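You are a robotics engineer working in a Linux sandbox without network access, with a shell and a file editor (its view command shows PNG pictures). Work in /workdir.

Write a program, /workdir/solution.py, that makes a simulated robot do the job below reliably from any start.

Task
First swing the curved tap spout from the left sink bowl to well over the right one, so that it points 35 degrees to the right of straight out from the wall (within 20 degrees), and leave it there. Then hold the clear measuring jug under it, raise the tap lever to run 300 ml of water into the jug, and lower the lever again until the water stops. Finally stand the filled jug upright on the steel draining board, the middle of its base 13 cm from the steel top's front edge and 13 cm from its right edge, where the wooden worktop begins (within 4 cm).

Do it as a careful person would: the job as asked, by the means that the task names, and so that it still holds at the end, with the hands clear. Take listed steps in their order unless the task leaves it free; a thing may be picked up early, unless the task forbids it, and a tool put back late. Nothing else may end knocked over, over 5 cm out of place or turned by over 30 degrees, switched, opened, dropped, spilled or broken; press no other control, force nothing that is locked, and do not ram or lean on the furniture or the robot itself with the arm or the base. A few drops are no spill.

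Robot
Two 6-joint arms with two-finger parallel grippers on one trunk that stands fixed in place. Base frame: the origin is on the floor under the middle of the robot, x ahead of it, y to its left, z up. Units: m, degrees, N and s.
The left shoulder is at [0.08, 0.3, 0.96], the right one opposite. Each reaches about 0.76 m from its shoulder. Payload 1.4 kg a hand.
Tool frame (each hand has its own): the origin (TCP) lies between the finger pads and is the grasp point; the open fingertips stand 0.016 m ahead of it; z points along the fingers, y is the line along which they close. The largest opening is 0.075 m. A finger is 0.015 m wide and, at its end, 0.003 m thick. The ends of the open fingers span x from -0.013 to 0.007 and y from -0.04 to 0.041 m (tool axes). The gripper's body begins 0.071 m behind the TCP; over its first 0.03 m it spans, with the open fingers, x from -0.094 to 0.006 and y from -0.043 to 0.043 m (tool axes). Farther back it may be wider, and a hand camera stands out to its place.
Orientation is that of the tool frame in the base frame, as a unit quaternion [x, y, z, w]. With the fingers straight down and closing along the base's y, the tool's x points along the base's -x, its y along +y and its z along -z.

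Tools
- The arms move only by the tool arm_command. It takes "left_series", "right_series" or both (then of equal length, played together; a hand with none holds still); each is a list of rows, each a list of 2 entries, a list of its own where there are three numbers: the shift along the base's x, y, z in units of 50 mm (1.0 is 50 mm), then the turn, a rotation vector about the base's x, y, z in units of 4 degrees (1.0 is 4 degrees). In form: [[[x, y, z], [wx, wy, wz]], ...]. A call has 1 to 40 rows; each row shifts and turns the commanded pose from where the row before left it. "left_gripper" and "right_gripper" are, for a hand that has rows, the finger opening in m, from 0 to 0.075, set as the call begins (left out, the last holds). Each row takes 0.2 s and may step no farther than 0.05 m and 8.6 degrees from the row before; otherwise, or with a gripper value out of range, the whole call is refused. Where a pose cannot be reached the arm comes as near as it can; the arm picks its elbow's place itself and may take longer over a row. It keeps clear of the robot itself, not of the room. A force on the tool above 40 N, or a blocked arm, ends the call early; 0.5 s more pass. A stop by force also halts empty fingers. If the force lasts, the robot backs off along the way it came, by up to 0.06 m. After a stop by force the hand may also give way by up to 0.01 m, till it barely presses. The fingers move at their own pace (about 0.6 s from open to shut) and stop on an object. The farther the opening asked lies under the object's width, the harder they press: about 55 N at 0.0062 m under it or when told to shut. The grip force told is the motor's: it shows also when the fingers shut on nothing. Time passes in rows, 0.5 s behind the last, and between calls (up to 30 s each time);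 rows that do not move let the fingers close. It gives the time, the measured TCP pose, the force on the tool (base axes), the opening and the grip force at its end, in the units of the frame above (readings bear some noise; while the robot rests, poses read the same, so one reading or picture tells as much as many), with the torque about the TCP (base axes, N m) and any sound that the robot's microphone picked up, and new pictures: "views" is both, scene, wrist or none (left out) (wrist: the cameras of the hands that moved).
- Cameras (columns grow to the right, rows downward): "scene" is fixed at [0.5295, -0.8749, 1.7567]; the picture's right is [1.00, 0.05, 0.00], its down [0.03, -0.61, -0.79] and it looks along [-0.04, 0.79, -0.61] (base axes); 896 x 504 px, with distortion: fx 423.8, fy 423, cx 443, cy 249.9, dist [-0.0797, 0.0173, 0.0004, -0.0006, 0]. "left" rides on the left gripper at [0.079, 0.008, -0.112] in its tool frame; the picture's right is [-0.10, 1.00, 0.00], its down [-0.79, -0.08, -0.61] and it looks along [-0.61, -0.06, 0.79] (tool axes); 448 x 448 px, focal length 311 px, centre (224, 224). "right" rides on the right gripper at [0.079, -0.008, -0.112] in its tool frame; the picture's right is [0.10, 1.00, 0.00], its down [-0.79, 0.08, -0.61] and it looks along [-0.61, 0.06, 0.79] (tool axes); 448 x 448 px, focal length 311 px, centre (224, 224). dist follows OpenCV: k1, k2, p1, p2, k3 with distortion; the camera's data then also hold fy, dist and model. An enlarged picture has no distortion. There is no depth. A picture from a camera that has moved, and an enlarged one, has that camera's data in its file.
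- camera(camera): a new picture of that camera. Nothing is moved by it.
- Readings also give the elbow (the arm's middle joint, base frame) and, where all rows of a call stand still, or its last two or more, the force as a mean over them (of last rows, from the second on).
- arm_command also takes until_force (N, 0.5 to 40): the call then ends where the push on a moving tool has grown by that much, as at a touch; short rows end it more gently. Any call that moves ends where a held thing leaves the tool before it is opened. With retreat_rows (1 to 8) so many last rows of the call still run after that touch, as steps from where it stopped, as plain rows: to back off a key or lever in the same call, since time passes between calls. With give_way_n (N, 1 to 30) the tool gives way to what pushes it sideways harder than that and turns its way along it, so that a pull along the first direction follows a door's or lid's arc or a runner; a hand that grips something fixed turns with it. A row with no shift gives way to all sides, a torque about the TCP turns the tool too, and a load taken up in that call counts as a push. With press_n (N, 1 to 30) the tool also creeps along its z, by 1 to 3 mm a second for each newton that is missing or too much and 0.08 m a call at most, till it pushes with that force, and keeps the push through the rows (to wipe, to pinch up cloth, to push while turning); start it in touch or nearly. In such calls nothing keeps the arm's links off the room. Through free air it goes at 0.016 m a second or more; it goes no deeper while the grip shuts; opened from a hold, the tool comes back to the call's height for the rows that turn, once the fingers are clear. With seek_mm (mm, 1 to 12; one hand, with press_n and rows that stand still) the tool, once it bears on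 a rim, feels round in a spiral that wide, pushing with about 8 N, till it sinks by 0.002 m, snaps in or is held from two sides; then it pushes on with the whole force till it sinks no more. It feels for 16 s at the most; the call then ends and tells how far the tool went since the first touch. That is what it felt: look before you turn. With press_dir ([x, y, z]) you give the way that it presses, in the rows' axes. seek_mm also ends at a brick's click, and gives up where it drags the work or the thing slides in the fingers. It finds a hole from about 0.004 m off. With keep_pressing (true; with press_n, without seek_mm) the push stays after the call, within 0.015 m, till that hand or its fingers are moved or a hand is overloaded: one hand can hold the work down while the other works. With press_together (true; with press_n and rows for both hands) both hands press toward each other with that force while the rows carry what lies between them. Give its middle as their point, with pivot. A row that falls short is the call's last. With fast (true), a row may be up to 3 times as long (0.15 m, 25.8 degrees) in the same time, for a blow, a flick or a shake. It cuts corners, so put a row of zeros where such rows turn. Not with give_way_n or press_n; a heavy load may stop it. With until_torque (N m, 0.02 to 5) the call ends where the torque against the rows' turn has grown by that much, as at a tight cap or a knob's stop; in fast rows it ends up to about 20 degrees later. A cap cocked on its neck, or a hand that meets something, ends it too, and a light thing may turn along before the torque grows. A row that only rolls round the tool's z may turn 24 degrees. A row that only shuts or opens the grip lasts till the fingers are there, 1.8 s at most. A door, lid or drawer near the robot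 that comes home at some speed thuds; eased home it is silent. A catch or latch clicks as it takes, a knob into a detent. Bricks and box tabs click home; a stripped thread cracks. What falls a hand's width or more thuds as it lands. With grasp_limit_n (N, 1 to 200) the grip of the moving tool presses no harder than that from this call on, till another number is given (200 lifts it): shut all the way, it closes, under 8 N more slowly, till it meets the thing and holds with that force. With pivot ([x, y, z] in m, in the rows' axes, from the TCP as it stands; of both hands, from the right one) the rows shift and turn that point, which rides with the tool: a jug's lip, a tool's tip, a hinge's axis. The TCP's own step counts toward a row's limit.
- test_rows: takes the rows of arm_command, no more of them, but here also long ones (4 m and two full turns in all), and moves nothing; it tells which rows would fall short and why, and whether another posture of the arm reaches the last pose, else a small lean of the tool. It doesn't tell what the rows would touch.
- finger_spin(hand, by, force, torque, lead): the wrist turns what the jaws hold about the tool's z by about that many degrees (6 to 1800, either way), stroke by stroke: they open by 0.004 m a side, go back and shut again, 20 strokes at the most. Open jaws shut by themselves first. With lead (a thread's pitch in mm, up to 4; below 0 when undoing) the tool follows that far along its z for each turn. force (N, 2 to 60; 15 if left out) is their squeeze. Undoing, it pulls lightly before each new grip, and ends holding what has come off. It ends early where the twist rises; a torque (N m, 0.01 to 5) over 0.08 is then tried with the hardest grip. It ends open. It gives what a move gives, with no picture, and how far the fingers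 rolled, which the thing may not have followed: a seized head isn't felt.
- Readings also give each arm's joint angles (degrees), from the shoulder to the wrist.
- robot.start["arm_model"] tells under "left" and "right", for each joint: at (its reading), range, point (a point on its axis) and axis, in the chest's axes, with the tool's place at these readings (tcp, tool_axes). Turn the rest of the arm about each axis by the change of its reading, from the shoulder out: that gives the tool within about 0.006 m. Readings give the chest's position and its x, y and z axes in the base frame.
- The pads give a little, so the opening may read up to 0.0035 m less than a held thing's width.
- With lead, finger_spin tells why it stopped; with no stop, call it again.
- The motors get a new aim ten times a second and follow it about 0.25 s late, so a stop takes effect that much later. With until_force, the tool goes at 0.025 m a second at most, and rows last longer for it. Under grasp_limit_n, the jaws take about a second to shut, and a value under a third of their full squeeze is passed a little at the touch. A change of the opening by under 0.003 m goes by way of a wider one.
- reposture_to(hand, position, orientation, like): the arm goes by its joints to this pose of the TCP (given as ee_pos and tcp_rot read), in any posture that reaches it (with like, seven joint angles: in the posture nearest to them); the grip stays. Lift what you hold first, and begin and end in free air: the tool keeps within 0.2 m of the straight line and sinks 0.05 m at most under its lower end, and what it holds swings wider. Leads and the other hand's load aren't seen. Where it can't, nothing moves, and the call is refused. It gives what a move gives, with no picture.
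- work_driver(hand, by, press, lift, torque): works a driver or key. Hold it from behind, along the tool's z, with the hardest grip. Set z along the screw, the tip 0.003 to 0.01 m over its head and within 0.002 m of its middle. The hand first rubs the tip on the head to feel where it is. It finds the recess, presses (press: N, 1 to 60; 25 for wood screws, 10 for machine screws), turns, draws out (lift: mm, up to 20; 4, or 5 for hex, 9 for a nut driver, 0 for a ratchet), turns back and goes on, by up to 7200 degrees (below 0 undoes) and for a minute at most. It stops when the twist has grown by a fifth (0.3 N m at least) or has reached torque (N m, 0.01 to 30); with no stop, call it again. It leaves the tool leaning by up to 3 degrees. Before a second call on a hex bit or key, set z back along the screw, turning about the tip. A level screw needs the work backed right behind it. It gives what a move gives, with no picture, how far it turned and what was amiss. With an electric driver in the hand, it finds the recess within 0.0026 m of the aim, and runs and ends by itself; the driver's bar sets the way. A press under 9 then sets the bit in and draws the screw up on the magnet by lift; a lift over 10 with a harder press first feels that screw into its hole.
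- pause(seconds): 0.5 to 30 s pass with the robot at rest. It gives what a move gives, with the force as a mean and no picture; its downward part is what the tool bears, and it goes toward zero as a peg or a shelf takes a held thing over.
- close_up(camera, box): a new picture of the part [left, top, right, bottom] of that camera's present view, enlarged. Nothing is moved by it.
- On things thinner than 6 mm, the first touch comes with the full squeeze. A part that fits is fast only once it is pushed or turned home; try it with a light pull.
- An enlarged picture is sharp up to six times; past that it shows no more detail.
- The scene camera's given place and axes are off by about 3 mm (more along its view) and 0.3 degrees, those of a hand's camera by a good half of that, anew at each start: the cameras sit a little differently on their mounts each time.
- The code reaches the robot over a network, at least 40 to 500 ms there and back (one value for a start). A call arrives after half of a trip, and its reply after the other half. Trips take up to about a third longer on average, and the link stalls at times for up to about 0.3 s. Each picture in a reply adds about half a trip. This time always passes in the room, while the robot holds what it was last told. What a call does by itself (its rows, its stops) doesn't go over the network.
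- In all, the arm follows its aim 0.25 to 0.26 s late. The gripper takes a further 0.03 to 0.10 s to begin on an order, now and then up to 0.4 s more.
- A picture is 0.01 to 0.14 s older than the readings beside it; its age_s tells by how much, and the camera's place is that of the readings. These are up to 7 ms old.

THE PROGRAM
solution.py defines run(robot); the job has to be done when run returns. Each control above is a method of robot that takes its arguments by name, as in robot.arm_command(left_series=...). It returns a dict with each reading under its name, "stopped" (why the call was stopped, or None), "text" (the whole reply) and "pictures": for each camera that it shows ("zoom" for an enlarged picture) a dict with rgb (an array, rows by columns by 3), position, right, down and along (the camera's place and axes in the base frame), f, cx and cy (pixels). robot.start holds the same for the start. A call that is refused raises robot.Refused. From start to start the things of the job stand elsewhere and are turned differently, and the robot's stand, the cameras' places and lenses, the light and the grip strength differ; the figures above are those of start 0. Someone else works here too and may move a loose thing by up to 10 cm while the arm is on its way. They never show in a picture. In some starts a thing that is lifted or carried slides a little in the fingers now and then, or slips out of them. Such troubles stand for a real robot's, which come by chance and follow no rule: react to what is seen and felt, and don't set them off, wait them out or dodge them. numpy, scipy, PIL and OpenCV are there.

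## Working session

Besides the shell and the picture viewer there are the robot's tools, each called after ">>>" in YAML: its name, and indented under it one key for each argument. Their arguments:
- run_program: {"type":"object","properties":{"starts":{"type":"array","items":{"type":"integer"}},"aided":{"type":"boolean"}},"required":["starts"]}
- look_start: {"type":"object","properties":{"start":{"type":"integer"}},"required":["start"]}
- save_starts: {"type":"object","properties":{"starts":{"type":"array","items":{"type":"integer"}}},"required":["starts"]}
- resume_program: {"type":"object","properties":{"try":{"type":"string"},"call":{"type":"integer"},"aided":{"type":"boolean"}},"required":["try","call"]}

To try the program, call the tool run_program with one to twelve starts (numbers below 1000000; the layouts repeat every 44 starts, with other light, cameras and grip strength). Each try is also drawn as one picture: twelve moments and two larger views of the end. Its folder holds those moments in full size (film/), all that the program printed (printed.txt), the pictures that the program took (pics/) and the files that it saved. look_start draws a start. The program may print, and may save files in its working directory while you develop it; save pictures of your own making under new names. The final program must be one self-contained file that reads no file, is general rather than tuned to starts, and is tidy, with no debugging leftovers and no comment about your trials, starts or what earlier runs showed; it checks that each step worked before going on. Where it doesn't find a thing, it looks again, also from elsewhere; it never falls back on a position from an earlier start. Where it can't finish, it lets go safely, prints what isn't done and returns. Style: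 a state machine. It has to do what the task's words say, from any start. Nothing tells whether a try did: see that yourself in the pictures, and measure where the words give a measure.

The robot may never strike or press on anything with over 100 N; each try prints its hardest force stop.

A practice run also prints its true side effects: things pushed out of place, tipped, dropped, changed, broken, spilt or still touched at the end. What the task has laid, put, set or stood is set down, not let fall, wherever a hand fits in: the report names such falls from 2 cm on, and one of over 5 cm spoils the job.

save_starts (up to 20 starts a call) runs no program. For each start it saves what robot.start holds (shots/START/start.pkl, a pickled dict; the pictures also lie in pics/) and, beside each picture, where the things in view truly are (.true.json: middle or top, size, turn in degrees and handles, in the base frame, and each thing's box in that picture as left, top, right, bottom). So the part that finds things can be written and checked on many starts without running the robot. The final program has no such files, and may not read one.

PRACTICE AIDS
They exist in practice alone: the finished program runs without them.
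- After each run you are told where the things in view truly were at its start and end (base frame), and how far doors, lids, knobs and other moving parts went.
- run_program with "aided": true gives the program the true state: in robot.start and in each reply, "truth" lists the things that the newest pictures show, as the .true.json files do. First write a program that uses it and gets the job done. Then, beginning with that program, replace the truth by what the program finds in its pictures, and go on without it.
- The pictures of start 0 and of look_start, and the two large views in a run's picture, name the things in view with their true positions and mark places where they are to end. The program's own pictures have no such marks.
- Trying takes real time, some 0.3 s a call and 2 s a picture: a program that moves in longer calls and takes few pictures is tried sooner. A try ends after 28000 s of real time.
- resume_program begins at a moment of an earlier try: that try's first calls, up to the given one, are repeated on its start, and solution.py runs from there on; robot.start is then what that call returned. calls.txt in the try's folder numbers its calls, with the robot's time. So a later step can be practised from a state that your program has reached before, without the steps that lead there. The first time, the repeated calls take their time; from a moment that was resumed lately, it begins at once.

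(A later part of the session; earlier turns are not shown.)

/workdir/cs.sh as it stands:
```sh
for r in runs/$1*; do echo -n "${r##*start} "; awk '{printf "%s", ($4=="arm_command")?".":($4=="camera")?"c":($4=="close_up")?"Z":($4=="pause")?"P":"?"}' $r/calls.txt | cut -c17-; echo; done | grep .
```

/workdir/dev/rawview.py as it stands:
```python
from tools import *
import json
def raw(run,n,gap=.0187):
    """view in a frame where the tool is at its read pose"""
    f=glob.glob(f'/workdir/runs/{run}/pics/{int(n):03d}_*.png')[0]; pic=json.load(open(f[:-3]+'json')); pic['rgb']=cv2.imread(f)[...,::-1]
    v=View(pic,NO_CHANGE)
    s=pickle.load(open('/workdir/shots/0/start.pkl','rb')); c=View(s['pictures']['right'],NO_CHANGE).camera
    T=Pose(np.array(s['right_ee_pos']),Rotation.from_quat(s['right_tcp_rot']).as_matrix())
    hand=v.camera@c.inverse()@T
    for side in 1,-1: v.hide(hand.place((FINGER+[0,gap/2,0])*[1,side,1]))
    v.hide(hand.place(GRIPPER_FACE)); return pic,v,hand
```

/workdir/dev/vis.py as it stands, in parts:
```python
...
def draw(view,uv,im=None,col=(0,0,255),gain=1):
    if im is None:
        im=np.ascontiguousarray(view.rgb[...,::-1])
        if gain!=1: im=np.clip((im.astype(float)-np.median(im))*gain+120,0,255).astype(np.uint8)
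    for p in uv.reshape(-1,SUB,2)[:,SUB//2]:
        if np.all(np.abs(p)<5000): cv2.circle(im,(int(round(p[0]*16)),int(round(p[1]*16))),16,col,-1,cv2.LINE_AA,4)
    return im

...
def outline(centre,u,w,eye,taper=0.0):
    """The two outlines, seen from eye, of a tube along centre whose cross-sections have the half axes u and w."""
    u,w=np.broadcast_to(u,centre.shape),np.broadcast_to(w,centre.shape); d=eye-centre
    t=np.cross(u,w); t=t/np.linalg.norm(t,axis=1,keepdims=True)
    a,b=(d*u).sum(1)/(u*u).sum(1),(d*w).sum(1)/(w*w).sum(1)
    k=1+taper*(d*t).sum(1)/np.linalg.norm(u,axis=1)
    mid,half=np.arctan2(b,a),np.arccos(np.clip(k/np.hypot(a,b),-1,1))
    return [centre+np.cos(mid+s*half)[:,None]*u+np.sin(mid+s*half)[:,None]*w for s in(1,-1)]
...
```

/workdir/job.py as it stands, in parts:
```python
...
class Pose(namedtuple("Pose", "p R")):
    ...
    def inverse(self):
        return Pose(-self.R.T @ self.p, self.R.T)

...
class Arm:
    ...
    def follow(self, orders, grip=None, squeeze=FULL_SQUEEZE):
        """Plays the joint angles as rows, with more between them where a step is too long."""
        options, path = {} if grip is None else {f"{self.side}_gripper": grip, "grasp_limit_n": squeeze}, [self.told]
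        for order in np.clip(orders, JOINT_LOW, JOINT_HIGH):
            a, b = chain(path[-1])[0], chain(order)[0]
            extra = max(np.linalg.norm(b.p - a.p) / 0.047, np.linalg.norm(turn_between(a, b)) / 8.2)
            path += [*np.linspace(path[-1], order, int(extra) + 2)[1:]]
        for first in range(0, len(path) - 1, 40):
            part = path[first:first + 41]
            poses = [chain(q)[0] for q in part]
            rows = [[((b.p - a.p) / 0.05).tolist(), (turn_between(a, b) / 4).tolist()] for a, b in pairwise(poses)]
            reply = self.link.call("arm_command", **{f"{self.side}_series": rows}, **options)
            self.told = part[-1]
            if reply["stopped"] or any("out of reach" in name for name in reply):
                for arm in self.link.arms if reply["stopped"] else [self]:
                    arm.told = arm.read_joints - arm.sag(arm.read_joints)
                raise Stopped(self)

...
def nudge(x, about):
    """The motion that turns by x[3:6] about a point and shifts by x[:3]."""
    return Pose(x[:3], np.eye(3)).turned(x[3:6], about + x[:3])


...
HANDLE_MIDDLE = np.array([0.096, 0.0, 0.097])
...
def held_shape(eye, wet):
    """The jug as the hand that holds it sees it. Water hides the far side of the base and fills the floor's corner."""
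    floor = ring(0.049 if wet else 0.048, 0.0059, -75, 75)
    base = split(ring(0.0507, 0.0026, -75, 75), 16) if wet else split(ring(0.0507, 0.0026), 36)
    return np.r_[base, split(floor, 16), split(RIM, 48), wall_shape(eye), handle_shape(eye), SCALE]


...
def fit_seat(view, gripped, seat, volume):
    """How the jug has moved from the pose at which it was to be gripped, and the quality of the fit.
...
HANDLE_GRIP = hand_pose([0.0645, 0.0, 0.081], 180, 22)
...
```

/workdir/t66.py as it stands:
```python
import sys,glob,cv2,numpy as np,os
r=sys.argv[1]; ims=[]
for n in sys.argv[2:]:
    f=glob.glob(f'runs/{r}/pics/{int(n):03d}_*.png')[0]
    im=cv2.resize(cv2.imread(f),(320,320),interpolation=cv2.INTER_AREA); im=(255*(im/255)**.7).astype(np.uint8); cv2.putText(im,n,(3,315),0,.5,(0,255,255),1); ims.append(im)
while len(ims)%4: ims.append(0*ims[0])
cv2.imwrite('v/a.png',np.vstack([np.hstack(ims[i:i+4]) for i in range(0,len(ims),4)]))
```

>>> run_program:
  starts: [269,270,271,272,273,274,275,276,277,278,279]

```text
start 269: the program ran to its end; ended at 194 s after 78 calls; force stops 0; side effects: none; picture: runs/061_start269/film.png
truly, at the start (base frame, m): tap spout middle [0.753, 0.114, 1.173], turned to -45.0 degrees (shut 35.0, open -45.0); measuring jug middle [0.44, -0.419, 0.969], turned 137.0 degrees; steel draining board top [0.515, -0.42, 0.897], turned -90.0 degrees; power button middle [0.331, -0.614, 0.79], slid to -0.0 (shut 0.0, open 0.002)
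truly, at the end (base frame, m): tap spout middle [0.748, 0.048, 1.173], turned to 35.0 degrees (shut 35.0, open -45.0); measuring jug middle [0.426, -0.459, 0.969], turned 135.0 degrees; steel draining board top [0.515, -0.42, 0.897], turned -90.0 degrees
truly, parts that move: tap spout turns from 35 (shut) to -45 (open) degrees: -45 at the start, -45 to 35 on the way, 35 at the end; power button slides from 0 (shut) to 2 (open) mm: -0 at the start, -0 to -0 on the way, -0 at the end; tap lever turns from 0 (shut) to 32 (open) degrees: 0 at the start, 0 to 18.2 on the way, -0 at the end; tap mixer knob turns from 0 (shut) to 60 (open) degrees: 0 at the start, -2 to 0 on the way, -1.6 at the end
Done. Water seen in the jug: 299 ml.

start 270: the program ran to its end; ended at 200 s after 80 calls; force stops 0; side effects: none; picture: runs/061_start270/film.png
truly, at the start (base frame, m): tap spout middle [0.753, 0.164, 1.173], turned to -45.0 degrees (shut 35.0, open -45.0); measuring jug middle [0.531, -0.336, 0.969], turned -167.0 degrees; steel draining board top [0.515, -0.37, 0.897], turned -90.0 degrees; power button middle [0.331, -0.564, 0.79], slid to -0.0 (shut 0.0, open 0.002); tap mixer knob middle [0.79, 0.193, 0.96], turned to 0.0 degrees (shut 0.0, open 60.0); tap lever middle [0.79, 0.187, 1.007], turned to 0.0 degrees (shut 0.0, open 32.0); dish soap bottle middle [0.895, 0.124, 0.984], turned -52.0 degrees; dish soap bottle middle [0.863, 0.064, 0.987], turned -43.0 degrees
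truly, at the end (base frame, m): tap spout middle [0.748, 0.097, 1.173], turned to 35.8 degrees (shut 35.0, open -45.0); measuring jug middle [0.42, -0.409, 0.969], turned 140.0 degrees; steel draining board top [0.515, -0.37, 0.897], turned -90.0 degrees
truly, parts that move: tap spout turns from 35 (shut) to -45 (open) degrees: -45 at the start, -45 to 35.8 on the way, 35.8 at the end; power button slides from 0 (shut) to 2 (open) mm: -0 at the start, -0 to -0 on the way, -0 at the end; tap mixer knob turns from 0 (shut) to 60 (open) degrees: 0 at the start, -1.3 to 0 on the way, -1.1 at the end; tap lever turns from 0 (shut) to 32 (open) degrees: 0 at the start, 0 to 18.7 on the way, -0 at the end
Done. Water seen in the jug: 301 ml.

start 271: the program ran to its end; ended at 186 s after 77 calls; force stops 0; side effects: none; picture: runs/061_start271/film.png
truly, at the start (base frame, m): tap spout middle [0.753, 0.164, 1.173], turned to -45.0 degrees (shut 35.0, open -45.0); measuring jug middle [0.455, -0.401, 0.969], turned -150.0 degrees; steel draining board top [0.515, -0.37, 0.897], turned -90.0 degrees; power button middle [0.331, -0.564, 0.79], slid to -0.0 (shut 0.0, open 0.002)
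truly, at the end (base frame, m): tap spout middle [0.748, 0.098, 1.173], turned to 34.9 degrees (shut 35.0, open -45.0); measuring jug middle [0.425, -0.416, 0.969], turned 139.0 degrees; steel draining board top [0.515, -0.37, 0.897], turned -90.0 degrees
truly, parts that move: tap spout turns from 35 (shut) to -45 (open) degrees: -45 at the start, -45 to 34.9 on the way, 34.9 at the end; power button slides from 0 (shut) to 2 (open) mm: -0 at the start, -0 to -0 on the way, -0 at the end; tap lever turns from 0 (shut) to 32 (open) degrees: 0 at the start, 0 to 19 on the way, -0 at the end; tap mixer knob turns from 0 (shut) to 60 (open) degrees: 0 at the start, -1.8 to 0 on the way, -1.3 at the end
Done. Water seen in the jug: 296 ml.

start 272: the program ran to its end; ended at 264 s after 107 calls; force stops 0; side effects: none; picture: runs/061_start272/film.png
truly, at the start (base frame, m): tap spout middle [0.753, 0.164, 1.173], turned to -45.0 degrees (shut 35.0, open -45.0); measuring jug middle [0.478, -0.263, 0.969], turned 174.0 degrees; steel draining board top [0.515, -0.37, 0.897], turned -90.0 degrees; power button middle [0.331, -0.564, 0.79], slid to -0.0 (shut 0.0, open 0.002)
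truly, at the end (base frame, m): tap spout middle [0.747, 0.099, 1.173], turned to 33.7 degrees (shut 35.0, open -45.0); measuring jug middle [0.422, -0.409, 0.969], turned 140.0 degrees; steel draining board top [0.515, -0.37, 0.897], turned -90.0 degrees
truly, parts that move: tap spout turns from 35 (shut) to -45 (open) degrees: -45 at the start, -45 to 33.7 on the way, 33.7 at the end; power button slides from 0 (shut) to 2 (open) mm: -0 at the start, -0 to -0 on the way, -0 at the end; tap lever turns from 0 (shut) to 32 (open) degrees: 0 at the start, 0 to 18.9 on the way, -0 at the end; tap mixer knob turns from 0 (shut) to 60 (open) degrees: 0 at the start, -1.6 to 0 on the way, -1.6 at the end
Done. Water seen in the jug: 298 ml.

start 273: the program ran to its end; ended at 244 s after 112 calls; force stops 0; side effects: none; picture: runs/061_start273/film.png
truly, at the start (base frame, m): tap spout middle [0.753, 0.164, 1.173], turned to -45.0 degrees (shut 35.0, open -45.0); measuring jug middle [0.449, -0.376, 0.969], turned 36.0 degrees; steel draining board top [0.515, -0.37, 0.897], turned -90.0 degrees; power button middle [0.331, -0.564, 0.79], slid to -0.0 (shut 0.0, open 0.002)
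truly, at the end (base frame, m): tap spout middle [0.748, 0.097, 1.173], turned to 36.1 degrees (shut 35.0, open -45.0); measuring jug middle [0.42, -0.409, 0.969], turned 140.0 degrees; steel draining board top [0.515, -0.37, 0.897], turned -90.0 degrees
truly, parts that move: tap spout turns from 35 (shut) to -45 (open) degrees: -45 at the start, -45 to 36.1 on the way, 36.1 at the end; power button slides from 0 (shut) to 2 (open) mm: -0 at the start, -0 to -0 on the way, -0 at the end; tap lever turns from 0 (shut) to 32 (open) degrees: 0 at the start, 0 to 18.8 on the way, -0 at the end; tap mixer knob turns from 0 (shut) to 60 (open) degrees: 0 at the start, -1.4 to 0 on the way, -1.4 at the end
Done. Water seen in the jug: 296 ml.

start 274: the program ran to its end; ended at 256 s after 105 calls; force stops 0; side effects: none; picture: runs/061_start274/film.png
truly, at the start (base frame, m): tap spout middle [0.753, 0.164, 1.173], turned to -45.0 degrees (shut 35.0, open -45.0); measuring jug middle [0.488, -0.409, 0.969], turned -4.0 degrees; steel draining board top [0.515, -0.37, 0.897], turned -90.0 degrees; power button middle [0.331, -0.564, 0.79], slid to -0.0 (shut 0.0, open 0.002)
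truly, at the end (base frame, m): tap spout middle [0.747, 0.099, 1.173], turned to 34.0 degrees (shut 35.0, open -45.0); measuring jug middle [0.422, -0.412, 0.969], turned 140.0 degrees; steel draining board top [0.515, -0.37, 0.897], turned -90.0 degrees
truly, parts that move: tap spout turns from 35 (shut) to -45 (open) degrees: -45 at the start, -45 to 34 on the way, 34 at the end; power button slides from 0 (shut) to 2 (open) mm: -0 at the start, -0 to -0 on the way, -0 at the end; tap lever turns from 0 (shut) to 32 (open) degrees: 0 at the start, 0 to 19.1 on the way, -0 at the end; tap mixer knob turns from 0 (shut) to 60 (open) degrees: 0 at the start, -0.8 to 0.1 on the way, -0.7 at the end
Done. Water seen in the jug: 301 ml.

start 275: the program ran to its end; ended at 205 s after 92 calls; force stops 0; side effects: none; picture: runs/061_start275/film.png
truly, at the start (base frame, m): tap spout middle [0.753, 0.164, 1.173], turned to -45.0 degrees (shut 35.0, open -45.0); measuring jug middle [0.57, -0.323, 0.969], turned 83.0 degrees; steel draining board top [0.515, -0.37, 0.897], turned -90.0 degrees; power button middle [0.331, -0.564, 0.79], slid to -0.0 (shut 0.0, open 0.002)
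truly, at the end (base frame, m): tap spout middle [0.747, 0.099, 1.173], turned to 33.8 degrees (shut 35.0, open -45.0); measuring jug middle [0.422, -0.413, 0.969], turned 140.0 degrees; steel draining board top [0.515, -0.37, 0.897], turned -90.0 degrees
truly, parts that move: tap spout turns from 35 (shut) to -45 (open) degrees: -45 at the start, -45 to 33.8 on the way, 33.8 at the end; power button slides from 0 (shut) to 2 (open) mm: -0 at the start, -0 to -0 on the way, -0 at the end; tap lever turns from 0 (shut) to 32 (open) degrees: 0 at the start, 0 to 19.5 on the way, -0 at the end; tap mixer knob turns from 0 (shut) to 60 (open) degrees: 0 at the start, -2.1 to 0 on the way, -2 at the end
Done. Water seen in the jug: 300 ml.

start 276: the program ran to its end; ended at 210 s after 92 calls; force stops 0; side effects: none; picture: runs/061_start276/film.png
truly, at the start (base frame, m): tap spout middle [0.753, 0.364, 1.173], turned to -45.0 degrees (shut 35.0, open -45.0); measuring jug middle [0.378, -0.171, 0.971], turned 99.0 degrees; steel draining board top [0.515, -0.17, 0.897], turned -90.0 degrees; power button middle [0.331, -0.363, 0.79], slid to -0.0 (shut 0.0, open 0.002); tumbler middle [0.52, -0.61, 0.946], turned -90.0 degrees; mug middle [0.48, -0.77, 0.947], turned 150.0 degrees
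truly, at the end (base frame, m): tap spout middle [0.748, 0.297, 1.173], turned to 35.5 degrees (shut 35.0, open -45.0); measuring jug middle [0.419, -0.222, 0.969], turned 169.0 degrees; tap lever middle [0.791, 0.387, 1.007], turned to -0.0 degrees (shut 0.0, open 32.0)
truly, parts that move: tap spout turns from 35 (shut) to -45 (open) degrees: -45 at the start, -45 to 35.5 on the way, 35.5 at the end; power button slides from 0 (shut) to 2 (open) mm: -0 at the start, -0 to -0 on the way, -0 at the end; tap lever turns from 0 (shut) to 32 (open) degrees: 0 at the start, 0 to 18.6 on the way, -0 at the end; tap mixer knob turns from 0 (shut) to 60 (open) degrees: 0 at the start, -1.6 to 0.1 on the way, -1.5 at the end
Done. Water seen in the jug: 301 ml.

start 277: the program ran to its end; ended at 258 s after 93 calls; force stops 0; side effects: none; picture: runs/061_start277/film.png
truly, at the start (base frame, m): tap spout middle [0.753, 0.164, 1.173], turned to -45.0 degrees (shut 35.0, open -45.0); measuring jug middle [0.476, -0.41, 0.969], turned 67.0 degrees; steel draining board top [0.515, -0.37, 0.897], turned -90.0 degrees; power button middle [0.331, -0.564, 0.79], slid to -0.0 (shut 0.0, open 0.002)
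truly, at the end (base frame, m): tap spout middle [0.747, 0.098, 1.173], turned to 34.2 degrees (shut 35.0, open -45.0); measuring jug middle [0.422, -0.41, 0.969], turned 140.0 degrees; steel draining board top [0.515, -0.37, 0.897], turned -90.0 degrees
truly, parts that move: tap spout turns from 35 (shut) to -45 (open) degrees: -45 at the start, -45 to 34.2 on the way, 34.2 at the end; power button slides from 0 (shut) to 2 (open) mm: -0 at the start, -0 to -0 on the way, -0 at the end; tap lever turns from 0 (shut) to 32 (open) degrees: 0 at the start, 0 to 18.5 on the way, -0 at the end; tap mixer knob turns from 0 (shut) to 60 (open) degrees: 0 at the start, -1 to 0.1 on the way, -0.6 at the end
Done. Water seen in the jug: 301 ml.

start 278: the program ran to its end; ended at 185 s after 79 calls; force stops 0; side effects: none; picture: runs/061_start278/film.png
truly, at the start (base frame, m): tap spout middle [0.753, 0.164, 1.173], turned to -45.0 degrees (shut 35.0, open -45.0); measuring jug middle [0.579, -0.37, 0.969], turned 144.0 degrees; steel draining board top [0.515, -0.37, 0.897], turned -90.0 degrees; power button middle [0.331, -0.564, 0.79], slid to -0.0 (shut 0.0, open 0.002)
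truly, at the end (base frame, m): tap spout middle [0.747, 0.098, 1.173], turned to 34.1 degrees (shut 35.0, open -45.0); measuring jug middle [0.42, -0.413, 0.969], turned 140.0 degrees; steel draining board top [0.515, -0.37, 0.897], turned -90.0 degrees
truly, parts that move: tap spout turns from 35 (shut) to -45 (open) degrees: -45 at the start, -45 to 34.1 on the way, 34.1 at the end; power button slides from 0 (shut) to 2 (open) mm: -0 at the start, -0 to -0 on the way, -0 at the end; tap lever turns from 0 (shut) to 32 (open) degrees: 0 at the start, 0 to 18.5 on the way, -0 at the end; tap mixer knob turns from 0 (shut) to 60 (open) degrees: 0 at the start, -1.7 to 0 on the way, -1.5 at the end
Done. Water seen in the jug: 299 ml.

start 279: the program ran to its end; ended at 212 s after 92 calls; force stops 0; side effects: none; picture: runs/061_start279/film.png
truly, at the start (base frame, m): tap spout middle [0.753, 0.364, 1.173], turned to -45.0 degrees (shut 35.0, open -45.0); measuring jug middle [0.403, -0.216, 0.969], turned -110.0 degrees; steel draining board top [0.515, -0.17, 0.897], turned -90.0 degrees; power button middle [0.331, -0.363, 0.79], slid to -0.0 (shut 0.0, open 0.002); mug middle [0.48, -0.77, 0.947], turned 150.0 degrees
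truly, at the end (base frame, m): tap spout middle [0.747, 0.299, 1.173], turned to 33.8 degrees (shut 35.0, open -45.0); measuring jug middle [0.425, -0.215, 0.969], turned 170.0 degrees; steel draining board top [0.515, -0.17, 0.897], turned -90.0 degrees; tap lever middle [0.791, 0.387, 1.007], turned to -0.0 degrees (shut 0.0, open 32.0)
truly, parts that move: tap spout turns from 35 (shut) to -45 (open) degrees: -45 at the start, -45 to 33.8 on the way, 33.8 at the end; power button slides from 0 (shut) to 2 (open) mm: -0 at the start, -0 to -0 on the way, -0 at the end; tap lever turns from 0 (shut) to 32 (open) degrees: 0 at the start, 0 to 19.2 on the way, -0 at the end; tap mixer knob turns from 0 (shut) to 60 (open) degrees: 0 at the start, -1 to 0.1 on the way, -1 at the end
Done. Water seen in the jug: 286 ml.
```

```bash
cd /workdir; cat t60.py; sh cs.sh 061 | tail -3; python3 t60.py 061
```

```text
import sys,glob,cv2,numpy as np
ims=[]
for r in sorted(glob.glob(f'runs/{sys.argv[1]}*')):
    z=sorted(glob.glob(r+'/pics/*zoom.png'))
    if len(z)<3: continue
    im=cv2.imread(z[-2]).astype(np.float32)[::-1,::-1][:,10:150]
    im=cv2.resize(im,None,fx=1.6,fy=1.3,interpolation=cv2.INTER_CUBIC)
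    red=cv2.GaussianBlur((im[...,2]-im[...,1])/(im.mean(-1)+20),(0,0),1.3); red=red-cv2.medianBlur(np.clip(red*300+100,0,255).astype(np.uint8),21).astype(np.float32)/300+1/3
    lo,hi=np.percentile(im,[3,99]); im=np.clip((im-lo)/(hi-lo)*255,0,255)
    im=np.clip(im+np.clip(red-.008,0,1)[...,None]*np.array([-1500,-1500,1500]),0,255).astype(np.uint8)
    cv2.putText(im,r[-3:],(160,570),0,.6,(0,255,255),2); ims.append(im)
while len(ims)%6: ims.append(0*ims[0])
cv2.imwrite('v/a.png',np.vstack([np.hstack(ims[i:i+6]) for i in range(0,len(ims),6)]))
277 .Z.cZ.cZ..........cZ.cZ..c.c.c..c..c.c.c....PcZ.PcZ.PcZ....PcZ.c.c........cZ.
278 .Z.cZ.cZ...c.c.c..c..c.c.c.....PcZ.PcZ.PcZ....PcZ.c.c.......cZ.
279 .Z.cZ.cZ.........cZ.cZ..c.c.c..c..c.c.c....PcZ.PcZ.PcZ....PcZ.c..c.......cZ.
```

View /workdir/v/a.png

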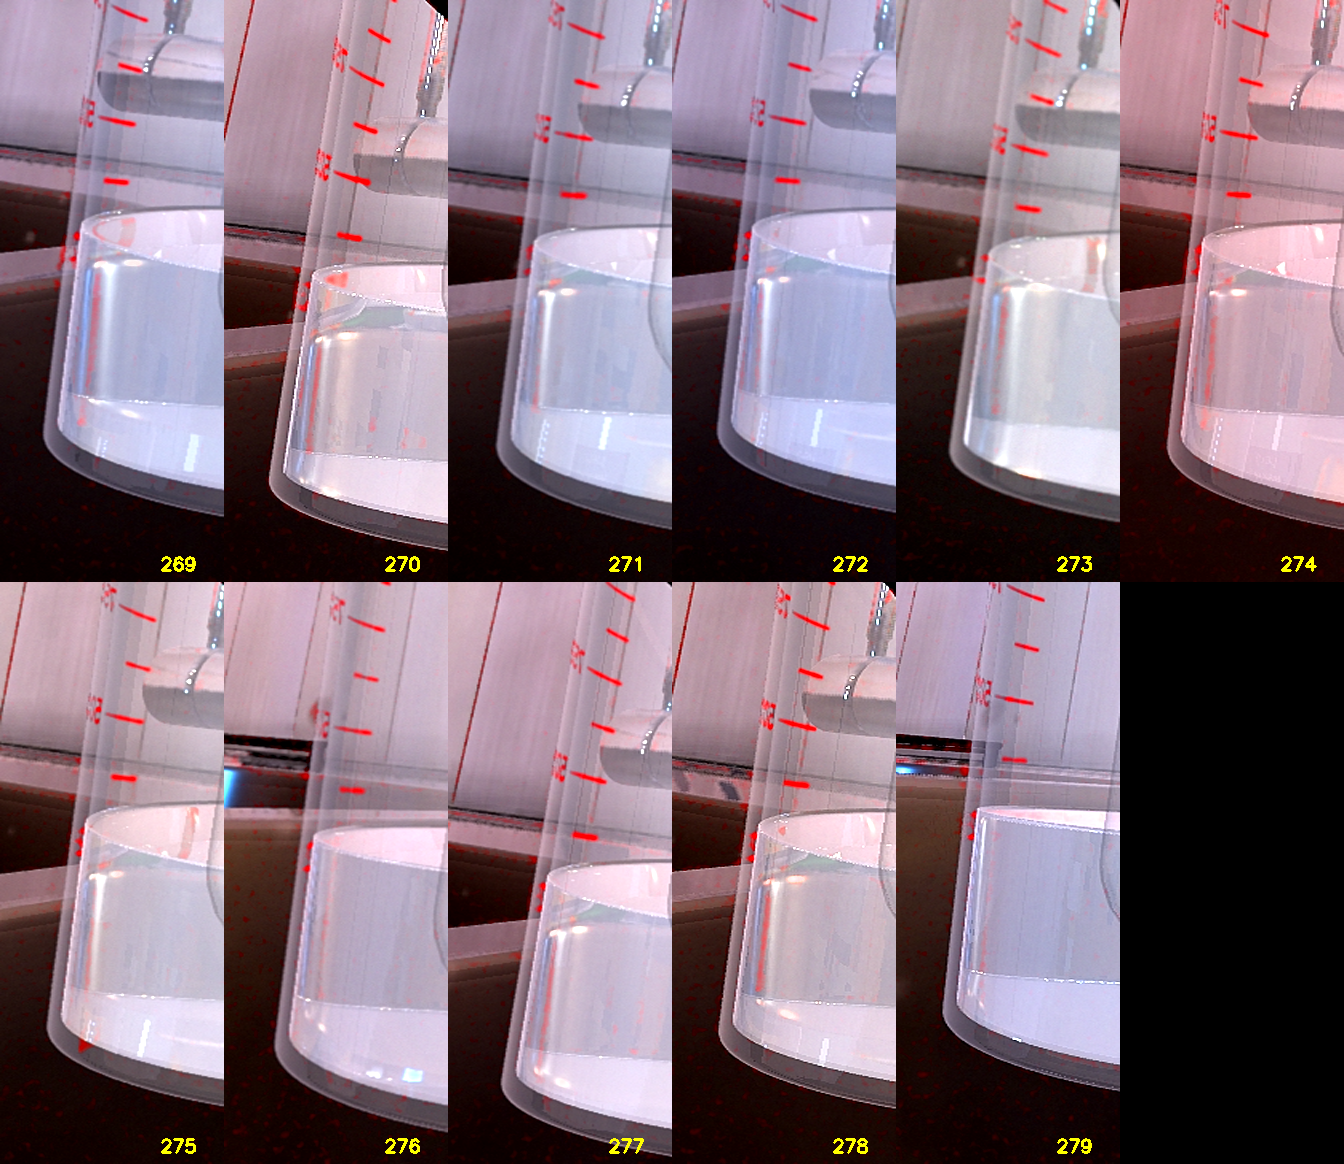

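>>> run_program:
  starts: [280,281,282,283,284,285,286,287,288,289,290]

```text
start 280: the program ran to its end; ended at 238 s after 108 calls; force stops 0; side effects: none; picture: runs/062_start280/film.png
truly, at the start (base frame, m): tap spout middle [0.753, 0.164, 1.173], turned to -45.0 degrees (shut 35.0, open -45.0); measuring jug middle [0.6, -0.46, 0.969], turned -8.0 degrees; steel draining board top [0.515, -0.37, 0.897], turned -90.0 degrees; power button middle [0.331, -0.564, 0.79], slid to -0.0 (shut 0.0, open 0.002); tap mixer knob middle [0.79, 0.193, 0.96], turned to 0.0 degrees (shut 0.0, open 60.0); tap lever middle [0.79, 0.187, 1.007], turned to 0.0 degrees (shut 0.0, open 32.0); wire drying rack middle [0.675, 0.653, 0.907], turned -90.0 degrees; left sink door middle [0.344, 0.416, 0.503], turned to 0.0 degrees (shut 0.0, open 105.0); dish soap bottle middle [0.895, 0.124, 0.984], turned -52.0 degrees; dish soap bottle middle [0.863, 0.064, 0.987], turned -43.0 degrees
truly, at the end (base frame, m): tap spout middle [0.748, 0.098, 1.173], turned to 35.1 degrees (shut 35.0, open -45.0); measuring jug middle [0.423, -0.409, 0.969], turned 141.0 degrees; steel draining board top [0.515, -0.37, 0.897], turned -90.0 degrees
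truly, parts that move: tap spout turns from 35 (shut) to -45 (open) degrees: -45 at the start, -45 to 35.1 on the way, 35.1 at the end; power button slides from 0 (shut) to 2 (open) mm: -0 at the start, -0 to -0 on the way, -0 at the end; tap mixer knob turns from 0 (shut) to 60 (open) degrees: 0 at the start, -1.6 to 0 on the way, -1.6 at the end; tap lever turns from 0 (shut) to 32 (open) degrees: 0 at the start, 0 to 19.1 on the way, -0 at the end; left sink door turns from 0 (shut) to 105 (open) degrees: 0 at the start, 0 to 0 on the way, 0 at the end
Done. Water seen in the jug: 299 ml.

start 281: the program ran to its end; ended at 178 s after 79 calls; force stops 0; side effects: none; picture: runs/062_start281/film.png
truly, at the start (base frame, m): tap spout middle [0.753, 0.164, 1.173], turned to -45.0 degrees (shut 35.0, open -45.0); measuring jug middle [0.545, -0.418, 0.969], turned 180.0 degrees; steel draining board top [0.515, -0.37, 0.897], turned -90.0 degrees; power button middle [0.331, -0.564, 0.79], slid to -0.0 (shut 0.0, open 0.002)
truly, at the end (base frame, m): tap spout middle [0.747, 0.098, 1.173], turned to 34.8 degrees (shut 35.0, open -45.0); measuring jug middle [0.421, -0.41, 0.969], turned 141.0 degrees; steel draining board top [0.515, -0.37, 0.897], turned -90.0 degrees
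truly, parts that move: tap spout turns from 35 (shut) to -45 (open) degrees: -45 at the start, -45 to 34.8 on the way, 34.8 at the end; power button slides from 0 (shut) to 2 (open) mm: -0 at the start, -0 to -0 on the way, -0 at the end; tap lever turns from 0 (shut) to 32 (open) degrees: 0 at the start, 0 to 19 on the way, -0 at the end; tap mixer knob turns from 0 (shut) to 60 (open) degrees: 0 at the start, -1.5 to 0.1 on the way, -1.5 at the end
Done. Water seen in the jug: 304 ml.

start 282: the program ran to its end; ended at 180 s after 81 calls; force stops 0; side effects: none; picture: runs/062_start282/film.png
truly, at the start (base frame, m): tap spout middle [0.753, 0.164, 1.173], turned to -45.0 degrees (shut 35.0, open -45.0); measuring jug middle [0.447, -0.399, 0.969], turned -169.0 degrees; steel draining board top [0.515, -0.37, 0.897], turned -90.0 degrees; power button middle [0.331, -0.564, 0.79], slid to -0.0 (shut 0.0, open 0.002)
truly, at the end (base frame, m): tap spout middle [0.747, 0.098, 1.173], turned to 34.5 degrees (shut 35.0, open -45.0); measuring jug middle [0.427, -0.414, 0.969], turned 140.0 degrees; steel draining board top [0.515, -0.37, 0.897], turned -90.0 degrees
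truly, parts that move: tap spout turns from 35 (shut) to -45 (open) degrees: -45 at the start, -45 to 34.5 on the way, 34.5 at the end; power button slides from 0 (shut) to 2 (open) mm: -0 at the start, -0 to -0 on the way, -0 at the end; tap lever turns from 0 (shut) to 32 (open) degrees: 0 at the start, 0 to 18.7 on the way, -0 at the end; tap mixer knob turns from 0 (shut) to 60 (open) degrees: 0 at the start, -1.8 to 0 on the way, -1.6 at the end
Done. Water seen in the jug: 307 ml.

start 283: the program ran to its end; ended at 264 s after 107 calls; force stops 0; side effects: none; picture: runs/062_start283/film.png
truly, at the start (base frame, m): tap spout middle [0.753, 0.264, 1.173], turned to -45.0 degrees (shut 35.0, open -45.0); measuring jug middle [0.489, -0.384, 0.969], turned -17.0 degrees; steel draining board top [0.515, -0.27, 0.897], turned -90.0 degrees; power button middle [0.331, -0.463, 0.79], slid to -0.0 (shut 0.0, open 0.002)
truly, at the end (base frame, m): tap spout middle [0.747, 0.198, 1.173], turned to 34.4 degrees (shut 35.0, open -45.0); measuring jug middle [0.423, -0.314, 0.969], turned 155.0 degrees; steel draining board top [0.515, -0.27, 0.897], turned -90.0 degrees; tap lever middle [0.791, 0.287, 1.007], turned to -0.0 degrees (shut 0.0, open 32.0)
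truly, parts that move: tap spout turns from 35 (shut) to -45 (open) degrees: -45 at the start, -45 to 34.4 on the way, 34.4 at the end; power button slides from 0 (shut) to 2 (open) mm: -0 at the start, -0 to -0 on the way, -0 at the end; tap lever turns from 0 (shut) to 32 (open) degrees: 0 at the start, 0 to 18.9 on the way, -0 at the end; tap mixer knob turns from 0 (shut) to 60 (open) degrees: 0 at the start, -1.1 to 0 on the way, -0.9 at the end
Done. Water seen in the jug: 306 ml.

start 284: the program ran to its end; ended at 183 s after 78 calls; force stops 0; side effects: none; picture: runs/062_start284/film.png
truly, at the start (base frame, m): tap spout middle [0.753, 0.164, 1.173], turned to -45.0 degrees (shut 35.0, open -45.0); measuring jug middle [0.505, -0.315, 0.969], turned -140.0 degrees; steel draining board top [0.515, -0.37, 0.897], turned -90.0 degrees; power button middle [0.331, -0.564, 0.79], slid to -0.0 (shut 0.0, open 0.002)
truly, at the end (base frame, m): tap spout middle [0.747, 0.098, 1.173], turned to 34.5 degrees (shut 35.0, open -45.0); measuring jug middle [0.425, -0.411, 0.969], turned 141.0 degrees; steel draining board top [0.515, -0.37, 0.897], turned -90.0 degrees
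truly, parts that move: tap spout turns from 35 (shut) to -45 (open) degrees: -45 at the start, -45 to 34.5 on the way, 34.5 at the end; power button slides from 0 (shut) to 2 (open) mm: -0 at the start, -0 to -0 on the way, -0 at the end; tap lever turns from 0 (shut) to 32 (open) degrees: 0 at the start, 0 to 18.5 on the way, -0 at the end; tap mixer knob turns from 0 (shut) to 60 (open) degrees: 0 at the start, -1.5 to 0.1 on the way, -1.5 at the end
Done. Water seen in the jug: 299 ml.

start 285: the program ran to its end; ended at 250 s after 116 calls; force stops 0; side effects: none; picture: runs/062_start285/film.png
truly, at the start (base frame, m): tap spout middle [0.753, 0.164, 1.173], turned to -45.0 degrees (shut 35.0, open -45.0); measuring jug middle [0.613, -0.486, 0.971], turned -8.0 degrees; steel draining board top [0.515, -0.37, 0.897], turned -90.0 degrees; power button middle [0.331, -0.564, 0.79], slid to -0.0 (shut 0.0, open 0.002)
truly, at the end (base frame, m): tap spout middle [0.748, 0.097, 1.173], turned to 36.4 degrees (shut 35.0, open -45.0); measuring jug middle [0.42, -0.41, 0.969], turned 140.0 degrees; steel draining board top [0.515, -0.37, 0.897], turned -90.0 degrees
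truly, parts that move: tap spout turns from 35 (shut) to -45 (open) degrees: -45 at the start, -45 to 36.4 on the way, 36.4 at the end; power button slides from 0 (shut) to 2 (open) mm: -0 at the start, -0 to -0 on the way, -0 at the end; tap lever turns from 0 (shut) to 32 (open) degrees: 0 at the start, 0 to 18.6 on the way, -0 at the end; tap mixer knob turns from 0 (shut) to 60 (open) degrees: 0 at the start, -1.5 to 0 on the way, -1.4 at the end; soap pump slides from 0 (shut) to 16 (open) mm: -0 at the start, -0 to -0 on the way, -0 at the end
Done. Water seen in the jug: 305 ml.

start 286: the program ran to its end; ended at 253 s after 109 calls; force stops 0; side effects: none; picture: runs/062_start286/film.png
truly, at the start (base frame, m): tap spout middle [0.753, 0.264, 1.173], turned to -45.0 degrees (shut 35.0, open -45.0); measuring jug middle [0.531, -0.181, 0.969], turned 32.0 degrees; steel draining board top [0.515, -0.27, 0.897], turned -90.0 degrees; power button middle [0.331, -0.463, 0.79], slid to -0.0 (shut 0.0, open 0.002); tumbler middle [0.52, -0.71, 0.946], turned -90.0 degrees
truly, at the end (base frame, m): tap spout middle [0.747, 0.198, 1.173], turned to 34.5 degrees (shut 35.0, open -45.0); measuring jug middle [0.421, -0.317, 0.969], turned 155.0 degrees; steel draining board top [0.515, -0.27, 0.897], turned -90.0 degrees; tap lever middle [0.791, 0.287, 1.007], turned to -0.0 degrees (shut 0.0, open 32.0)
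truly, parts that move: tap spout turns from 35 (shut) to -45 (open) degrees: -45 at the start, -45 to 34.5 on the way, 34.5 at the end; power button slides from 0 (shut) to 2 (open) mm: -0 at the start, -0 to -0 on the way, -0 at the end; tap lever turns from 0 (shut) to 32 (open) degrees: 0 at the start, 0 to 19 on the way, -0 at the end; tap mixer knob turns from 0 (shut) to 60 (open) degrees: 0 at the start, -1 to 0 on the way, -1 at the end
Done. Water seen in the jug: 302 ml.

start 287: the program ran to its end; ended at 234 s after 95 calls; force stops 0; side effects: none; picture: runs/062_start287/film.png
truly, at the start (base frame, m): tap spout middle [0.753, 0.364, 1.173], turned to -45.0 degrees (shut 35.0, open -45.0); measuring jug middle [0.572, -0.264, 0.969], turned -95.0 degrees; steel draining board top [0.515, -0.17, 0.897], turned -90.0 degrees; power button middle [0.331, -0.363, 0.79], slid to -0.0 (shut 0.0, open 0.002); tumbler middle [0.52, -0.61, 0.946], turned -90.0 degrees; mug middle [0.48, -0.77, 0.947], turned 150.0 degrees
truly, at the end (base frame, m): tap spout middle [0.746, 0.3, 1.173], turned to 32.0 degrees (shut 35.0, open -45.0); measuring jug middle [0.423, -0.22, 0.969], turned 170.0 degrees; steel draining board top [0.515, -0.17, 0.897], turned -90.0 degrees; power button middle [0.331, -0.363, 0.79], slid to -0.0 (shut 0.0, open 0.002); tap lever middle [0.79, 0.387, 1.007], turned to -0.0 degrees (shut 0.0, open 32.0)
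truly, parts that move: tap spout turns from 35 (shut) to -45 (open) degrees: -45 at the start, -45 to 32 on the way, 32 at the end; power button slides from 0 (shut) to 2 (open) mm: -0 at the start, -0 to -0 on the way, -0 at the end; tap lever turns from 0 (shut) to 32 (open) degrees: 0 at the start, 0 to 18.8 on the way, -0 at the end; tap mixer knob turns from 0 (shut) to 60 (open) degrees: 0 at the start, -1 to 0.1 on the way, -0.3 at the end
Done. Water seen in the jug: 305 ml.

start 288: the program ran to its end; ended at 221 s after 100 calls; force stops 0; side effects: none; picture: runs/062_start288/film.png
truly, at the start (base frame, m): tap spout middle [0.753, 0.164, 1.173], turned to -45.0 degrees (shut 35.0, open -45.0); measuring jug middle [0.553, -0.342, 0.969], turned 75.0 degrees; steel draining board top [0.515, -0.37, 0.897], turned -90.0 degrees; power button middle [0.331, -0.564, 0.79], slid to -0.0 (shut 0.0, open 0.002)
truly, at the end (base frame, m): tap spout middle [0.747, 0.098, 1.173], turned to 34.8 degrees (shut 35.0, open -45.0); measuring jug middle [0.423, -0.415, 0.969], turned 140.0 degrees; steel draining board top [0.515, -0.37, 0.897], turned -90.0 degrees
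truly, parts that move: tap spout turns from 35 (shut) to -45 (open) degrees: -45 at the start, -45 to 34.8 on the way, 34.8 at the end; power button slides from 0 (shut) to 2 (open) mm: -0 at the start, -0 to -0 on the way, -0 at the end; tap lever turns from 0 (shut) to 32 (open) degrees: 0 at the start, 0 to 18.8 on the way, -0 at the end; tap mixer knob turns from 0 (shut) to 60 (open) degrees: 0 at the start, -0.5 to 0 on the way, -0.5 at the end
Done. Water seen in the jug: 297 ml.

start 289: the program ran to its end; ended at 182 s after 95 calls; force stops 0; side effects: jug tipped; picture: runs/062_start289/film.png
truly, at the start (base frame, m): tap spout middle [0.753, 0.164, 1.173], turned to -45.0 degrees (shut 35.0, open -45.0); measuring jug middle [0.417, -0.443, 0.969], turned -11.0 degrees; steel draining board top [0.515, -0.37, 0.897], turned -90.0 degrees; power button middle [0.331, -0.564, 0.79], slid to -0.0 (shut 0.0, open 0.002)
truly, at the end (base frame, m): tap spout middle [0.748, 0.097, 1.173], turned to 35.9 degrees (shut 35.0, open -45.0); measuring jug middle [0.41, -0.433, 0.945], turned -119.0 degrees; tap lever middle [0.79, 0.187, 1.007], turned to 0.0 degrees (shut 0.0, open 32.0); tap mixer knob middle [0.79, 0.193, 0.96], turned to 0.0 degrees (shut 0.0, open 60.0); bottle cap middle [0.863, 0.064, 1.07], turned -43.0 degrees; sponge cloth middle [0.797, -0.271, 0.899]; bottle cap middle [0.895, 0.124, 1.064], turned -52.0 degrees; dish soap bottle middle [0.863, 0.064, 0.987], turned -43.0 degrees
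truly, parts that move: tap spout turns from 35 (shut) to -45 (open) degrees: -45 at the start, -45 to 35.9 on the way, 35.9 at the end; power button slides from 0 (shut) to 2 (open) mm: -0 at the start, -0 to -0 on the way, -0 at the end; tap lever turns from 0 (shut) to 32 (open) degrees: 0 at the start, 0 to 0 on the way, 0 at the end; tap mixer knob turns from 0 (shut) to 60 (open) degrees: 0 at the start, 0 to 0 on the way, 0 at the end
Can't go on: the jug isn't to be seen on the board.
Not done: running 300 ml into the jug; standing the jug at its place on the board. Water seen in the jug: 0 ml.

start 290: the program ran to its end; ended at 214 s after 94 calls; force stops 0; side effects: none; picture: runs/062_start290/film.png
truly, at the start (base frame, m): tap spout middle [0.753, 0.164, 1.173], turned to -45.0 degrees (shut 35.0, open -45.0); measuring jug middle [0.578, -0.312, 0.969], turned 75.0 degrees; steel draining board top [0.515, -0.37, 0.897], turned -90.0 degrees; power button middle [0.331, -0.564, 0.79], slid to -0.0 (shut 0.0, open 0.002)
truly, at the end (base frame, m): tap spout middle [0.748, 0.098, 1.173], turned to 35.0 degrees (shut 35.0, open -45.0); measuring jug middle [0.421, -0.407, 0.969], turned 140.0 degrees; steel draining board top [0.515, -0.37, 0.897], turned -90.0 degrees
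truly, parts that move: tap spout turns from 35 (shut) to -45 (open) degrees: -45 at the start, -45 to 35 on the way, 35 at the end; power button slides from 0 (shut) to 2 (open) mm: -0 at the start, -0 to -0 on the way, -0 at the end; tap lever turns from 0 (shut) to 32 (open) degrees: 0 at the start, 0 to 19.1 on the way, -0 at the end; tap mixer knob turns from 0 (shut) to 60 (open) degrees: 0 at the start, -1.9 to 0 on the way, -1.9 at the end
Done. Water seen in the jug: 300 ml.
```

```bash
cd /workdir; sed -n '16,75p' runs/062_start289/calls.txt | sed 's/arm_command/A/' | tr '\n' ';'; ls runs/062_start289/pics/*.png | xargs -n1 basename | tr '\n' ' '; python3 t66.py 062_start289 $(ls runs/062_start289/pics/*_right.png | xargs -n1 basename | cut -c1-3 | sed -n '3,10p')
```

```text
16 37.2 s camera;17 39.4 s A;18 39.5 s close_up;19 43.7 s A;20 43.8 s camera;21 44.1 s close_up;22 49.2 s A;23 49.3 s camera;24 49.6 s close_up;25 51.6 s A;26 53.5 s A;27 55.0 s A;28 56.7 s A;29 63.2 s A;30 65.3 s A;31 66.7 s A;32 71.2 s A;33 74.2 s A;34 74.2 s camera;35 74.5 s close_up;36 78.8 s A;37 78.9 s camera;38 79.2 s close_up;39 81.2 s A;40 83.2 s A;41 84.8 s A;42 86.5 s A;43 91.4 s A;44 93.3 s A;45 94.8 s A;46 97.9 s A;47 100.1 s A;48 100.2 s camera;49 100.5 s close_up;50 103.4 s A;51 103.5 s camera;52 103.8 s close_up;53 106.6 s A;54 106.6 s camera;55 107.0 s close_up;56 109.4 s A;57 109.5 s camera;58 109.8 s close_up;59 116.0 s A;60 118.0 s A;61 118.0 s camera;62 123.0 s A;63 123.1 s camera;64 124.7 s camera;65 129.7 s A;66 129.8 s camera;67 133.0 s A;68 134.4 s A;69 135.8 s A;70 137.2 s A;71 142.5 s A;72 144.4 s A;73 149.9 s A;74 151.5 s A;75 157.0 s A;000_left.png 000_right.png 000_scene.png 001_scene.png 003_left.png 006_right.png 009_left.png 011_left.png 021_left.png 023_zoom.png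 026_right.png 027_zoom.png 030_right.png 031_zoom.png 044_right.png 045_zoom.png 048_right.png 049_zoom.png 062_right.png 063_zoom.png 066_right.png 067_zoom.png 069_right.png 070_zoom.png 073_right.png 074_zoom.png 078_right.png 081_right.png 082_right.png 085_right.png 099_right.png 100_zoom.png 102_zoom.png 104_right.png 106_zoom.png 108_right.png 109_zoom.png 111_right.png 112_zoom.png 115_right.png 116_zoom.png 118_right.png 119_zoom.png 
```

View /workdir/v/a.png

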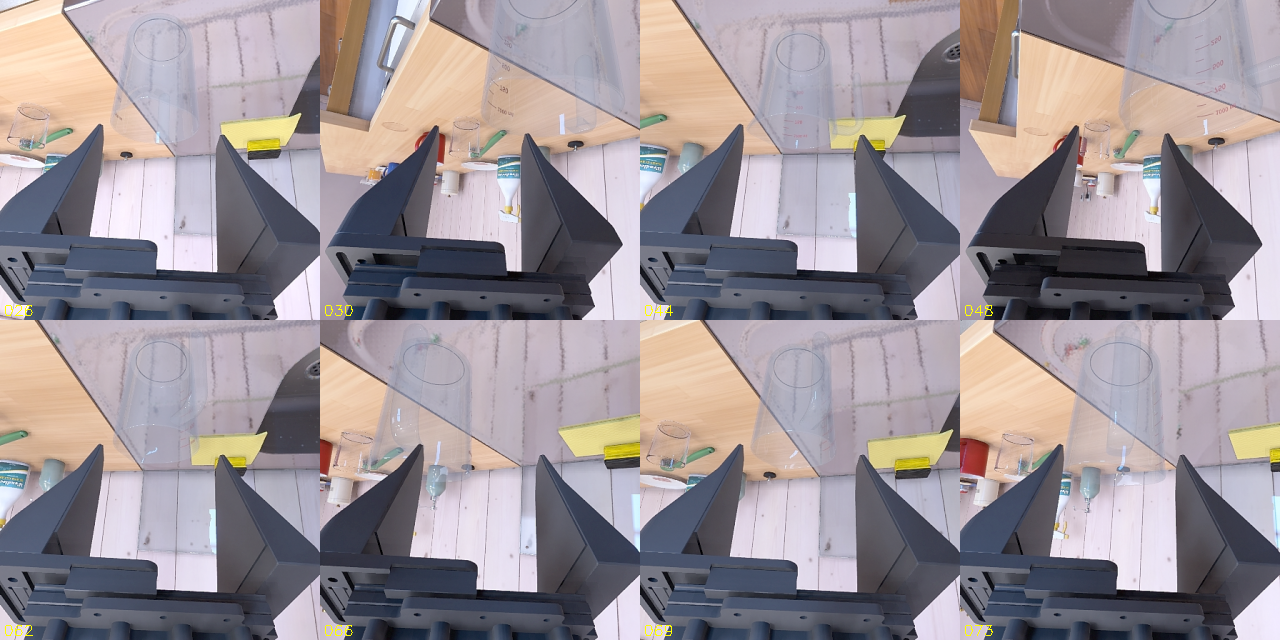

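```bash
cd /workdir && cat > t77.py <<'EOF'
import sys; sys.path.insert(0,'dev')
from rawview import *
S=np.array([1e3,1e3,1e3,1,1,1]); ims=[]; run=sys.argv[1]; seat=np.array([-.0045,0,0,0,0,0])
for n in sys.argv[2:]:
    pic,v,hand=raw(run,n); g=hand@HANDLE_GRIP.inverse(); x,q=fit_seat(v,g,seat,0); print(n,round(q,2),(x*S).round(),hand.p.round(3),round(np.degrees(np.arcsin(-hand.R[2,2]))))
    if q>.1: seat=x
    a=draw(pic,gain=2.2); b=draw(pic,outline(v,lambda e:held_shape(e,False),g@nudge(x,HANDLE_MIDDLE)),gain=2.2); cv2.putText(a,str(n),(3,325),0,.5,(0,255,255),1); ims.append(np.vstack([a[:330],b[:330]]))
cv2.imwrite('v/a.png',np.hstack(ims))
EOF
python3 t77.py 062_start289 78 81 85
```

```text
78 0.22 [-3. -0. -7. -0.  1.  0.] [ 0.38  -0.417  0.98 ] 23
81 0.22 [ -2.  -1. -14.  -0. -29.   0.] [ 0.385 -0.418  1.049] 23
85 0.21 [ -5.   1.  -8.   1. -31.  -3.] [ 0.49  -0.342  1.085] 1
```

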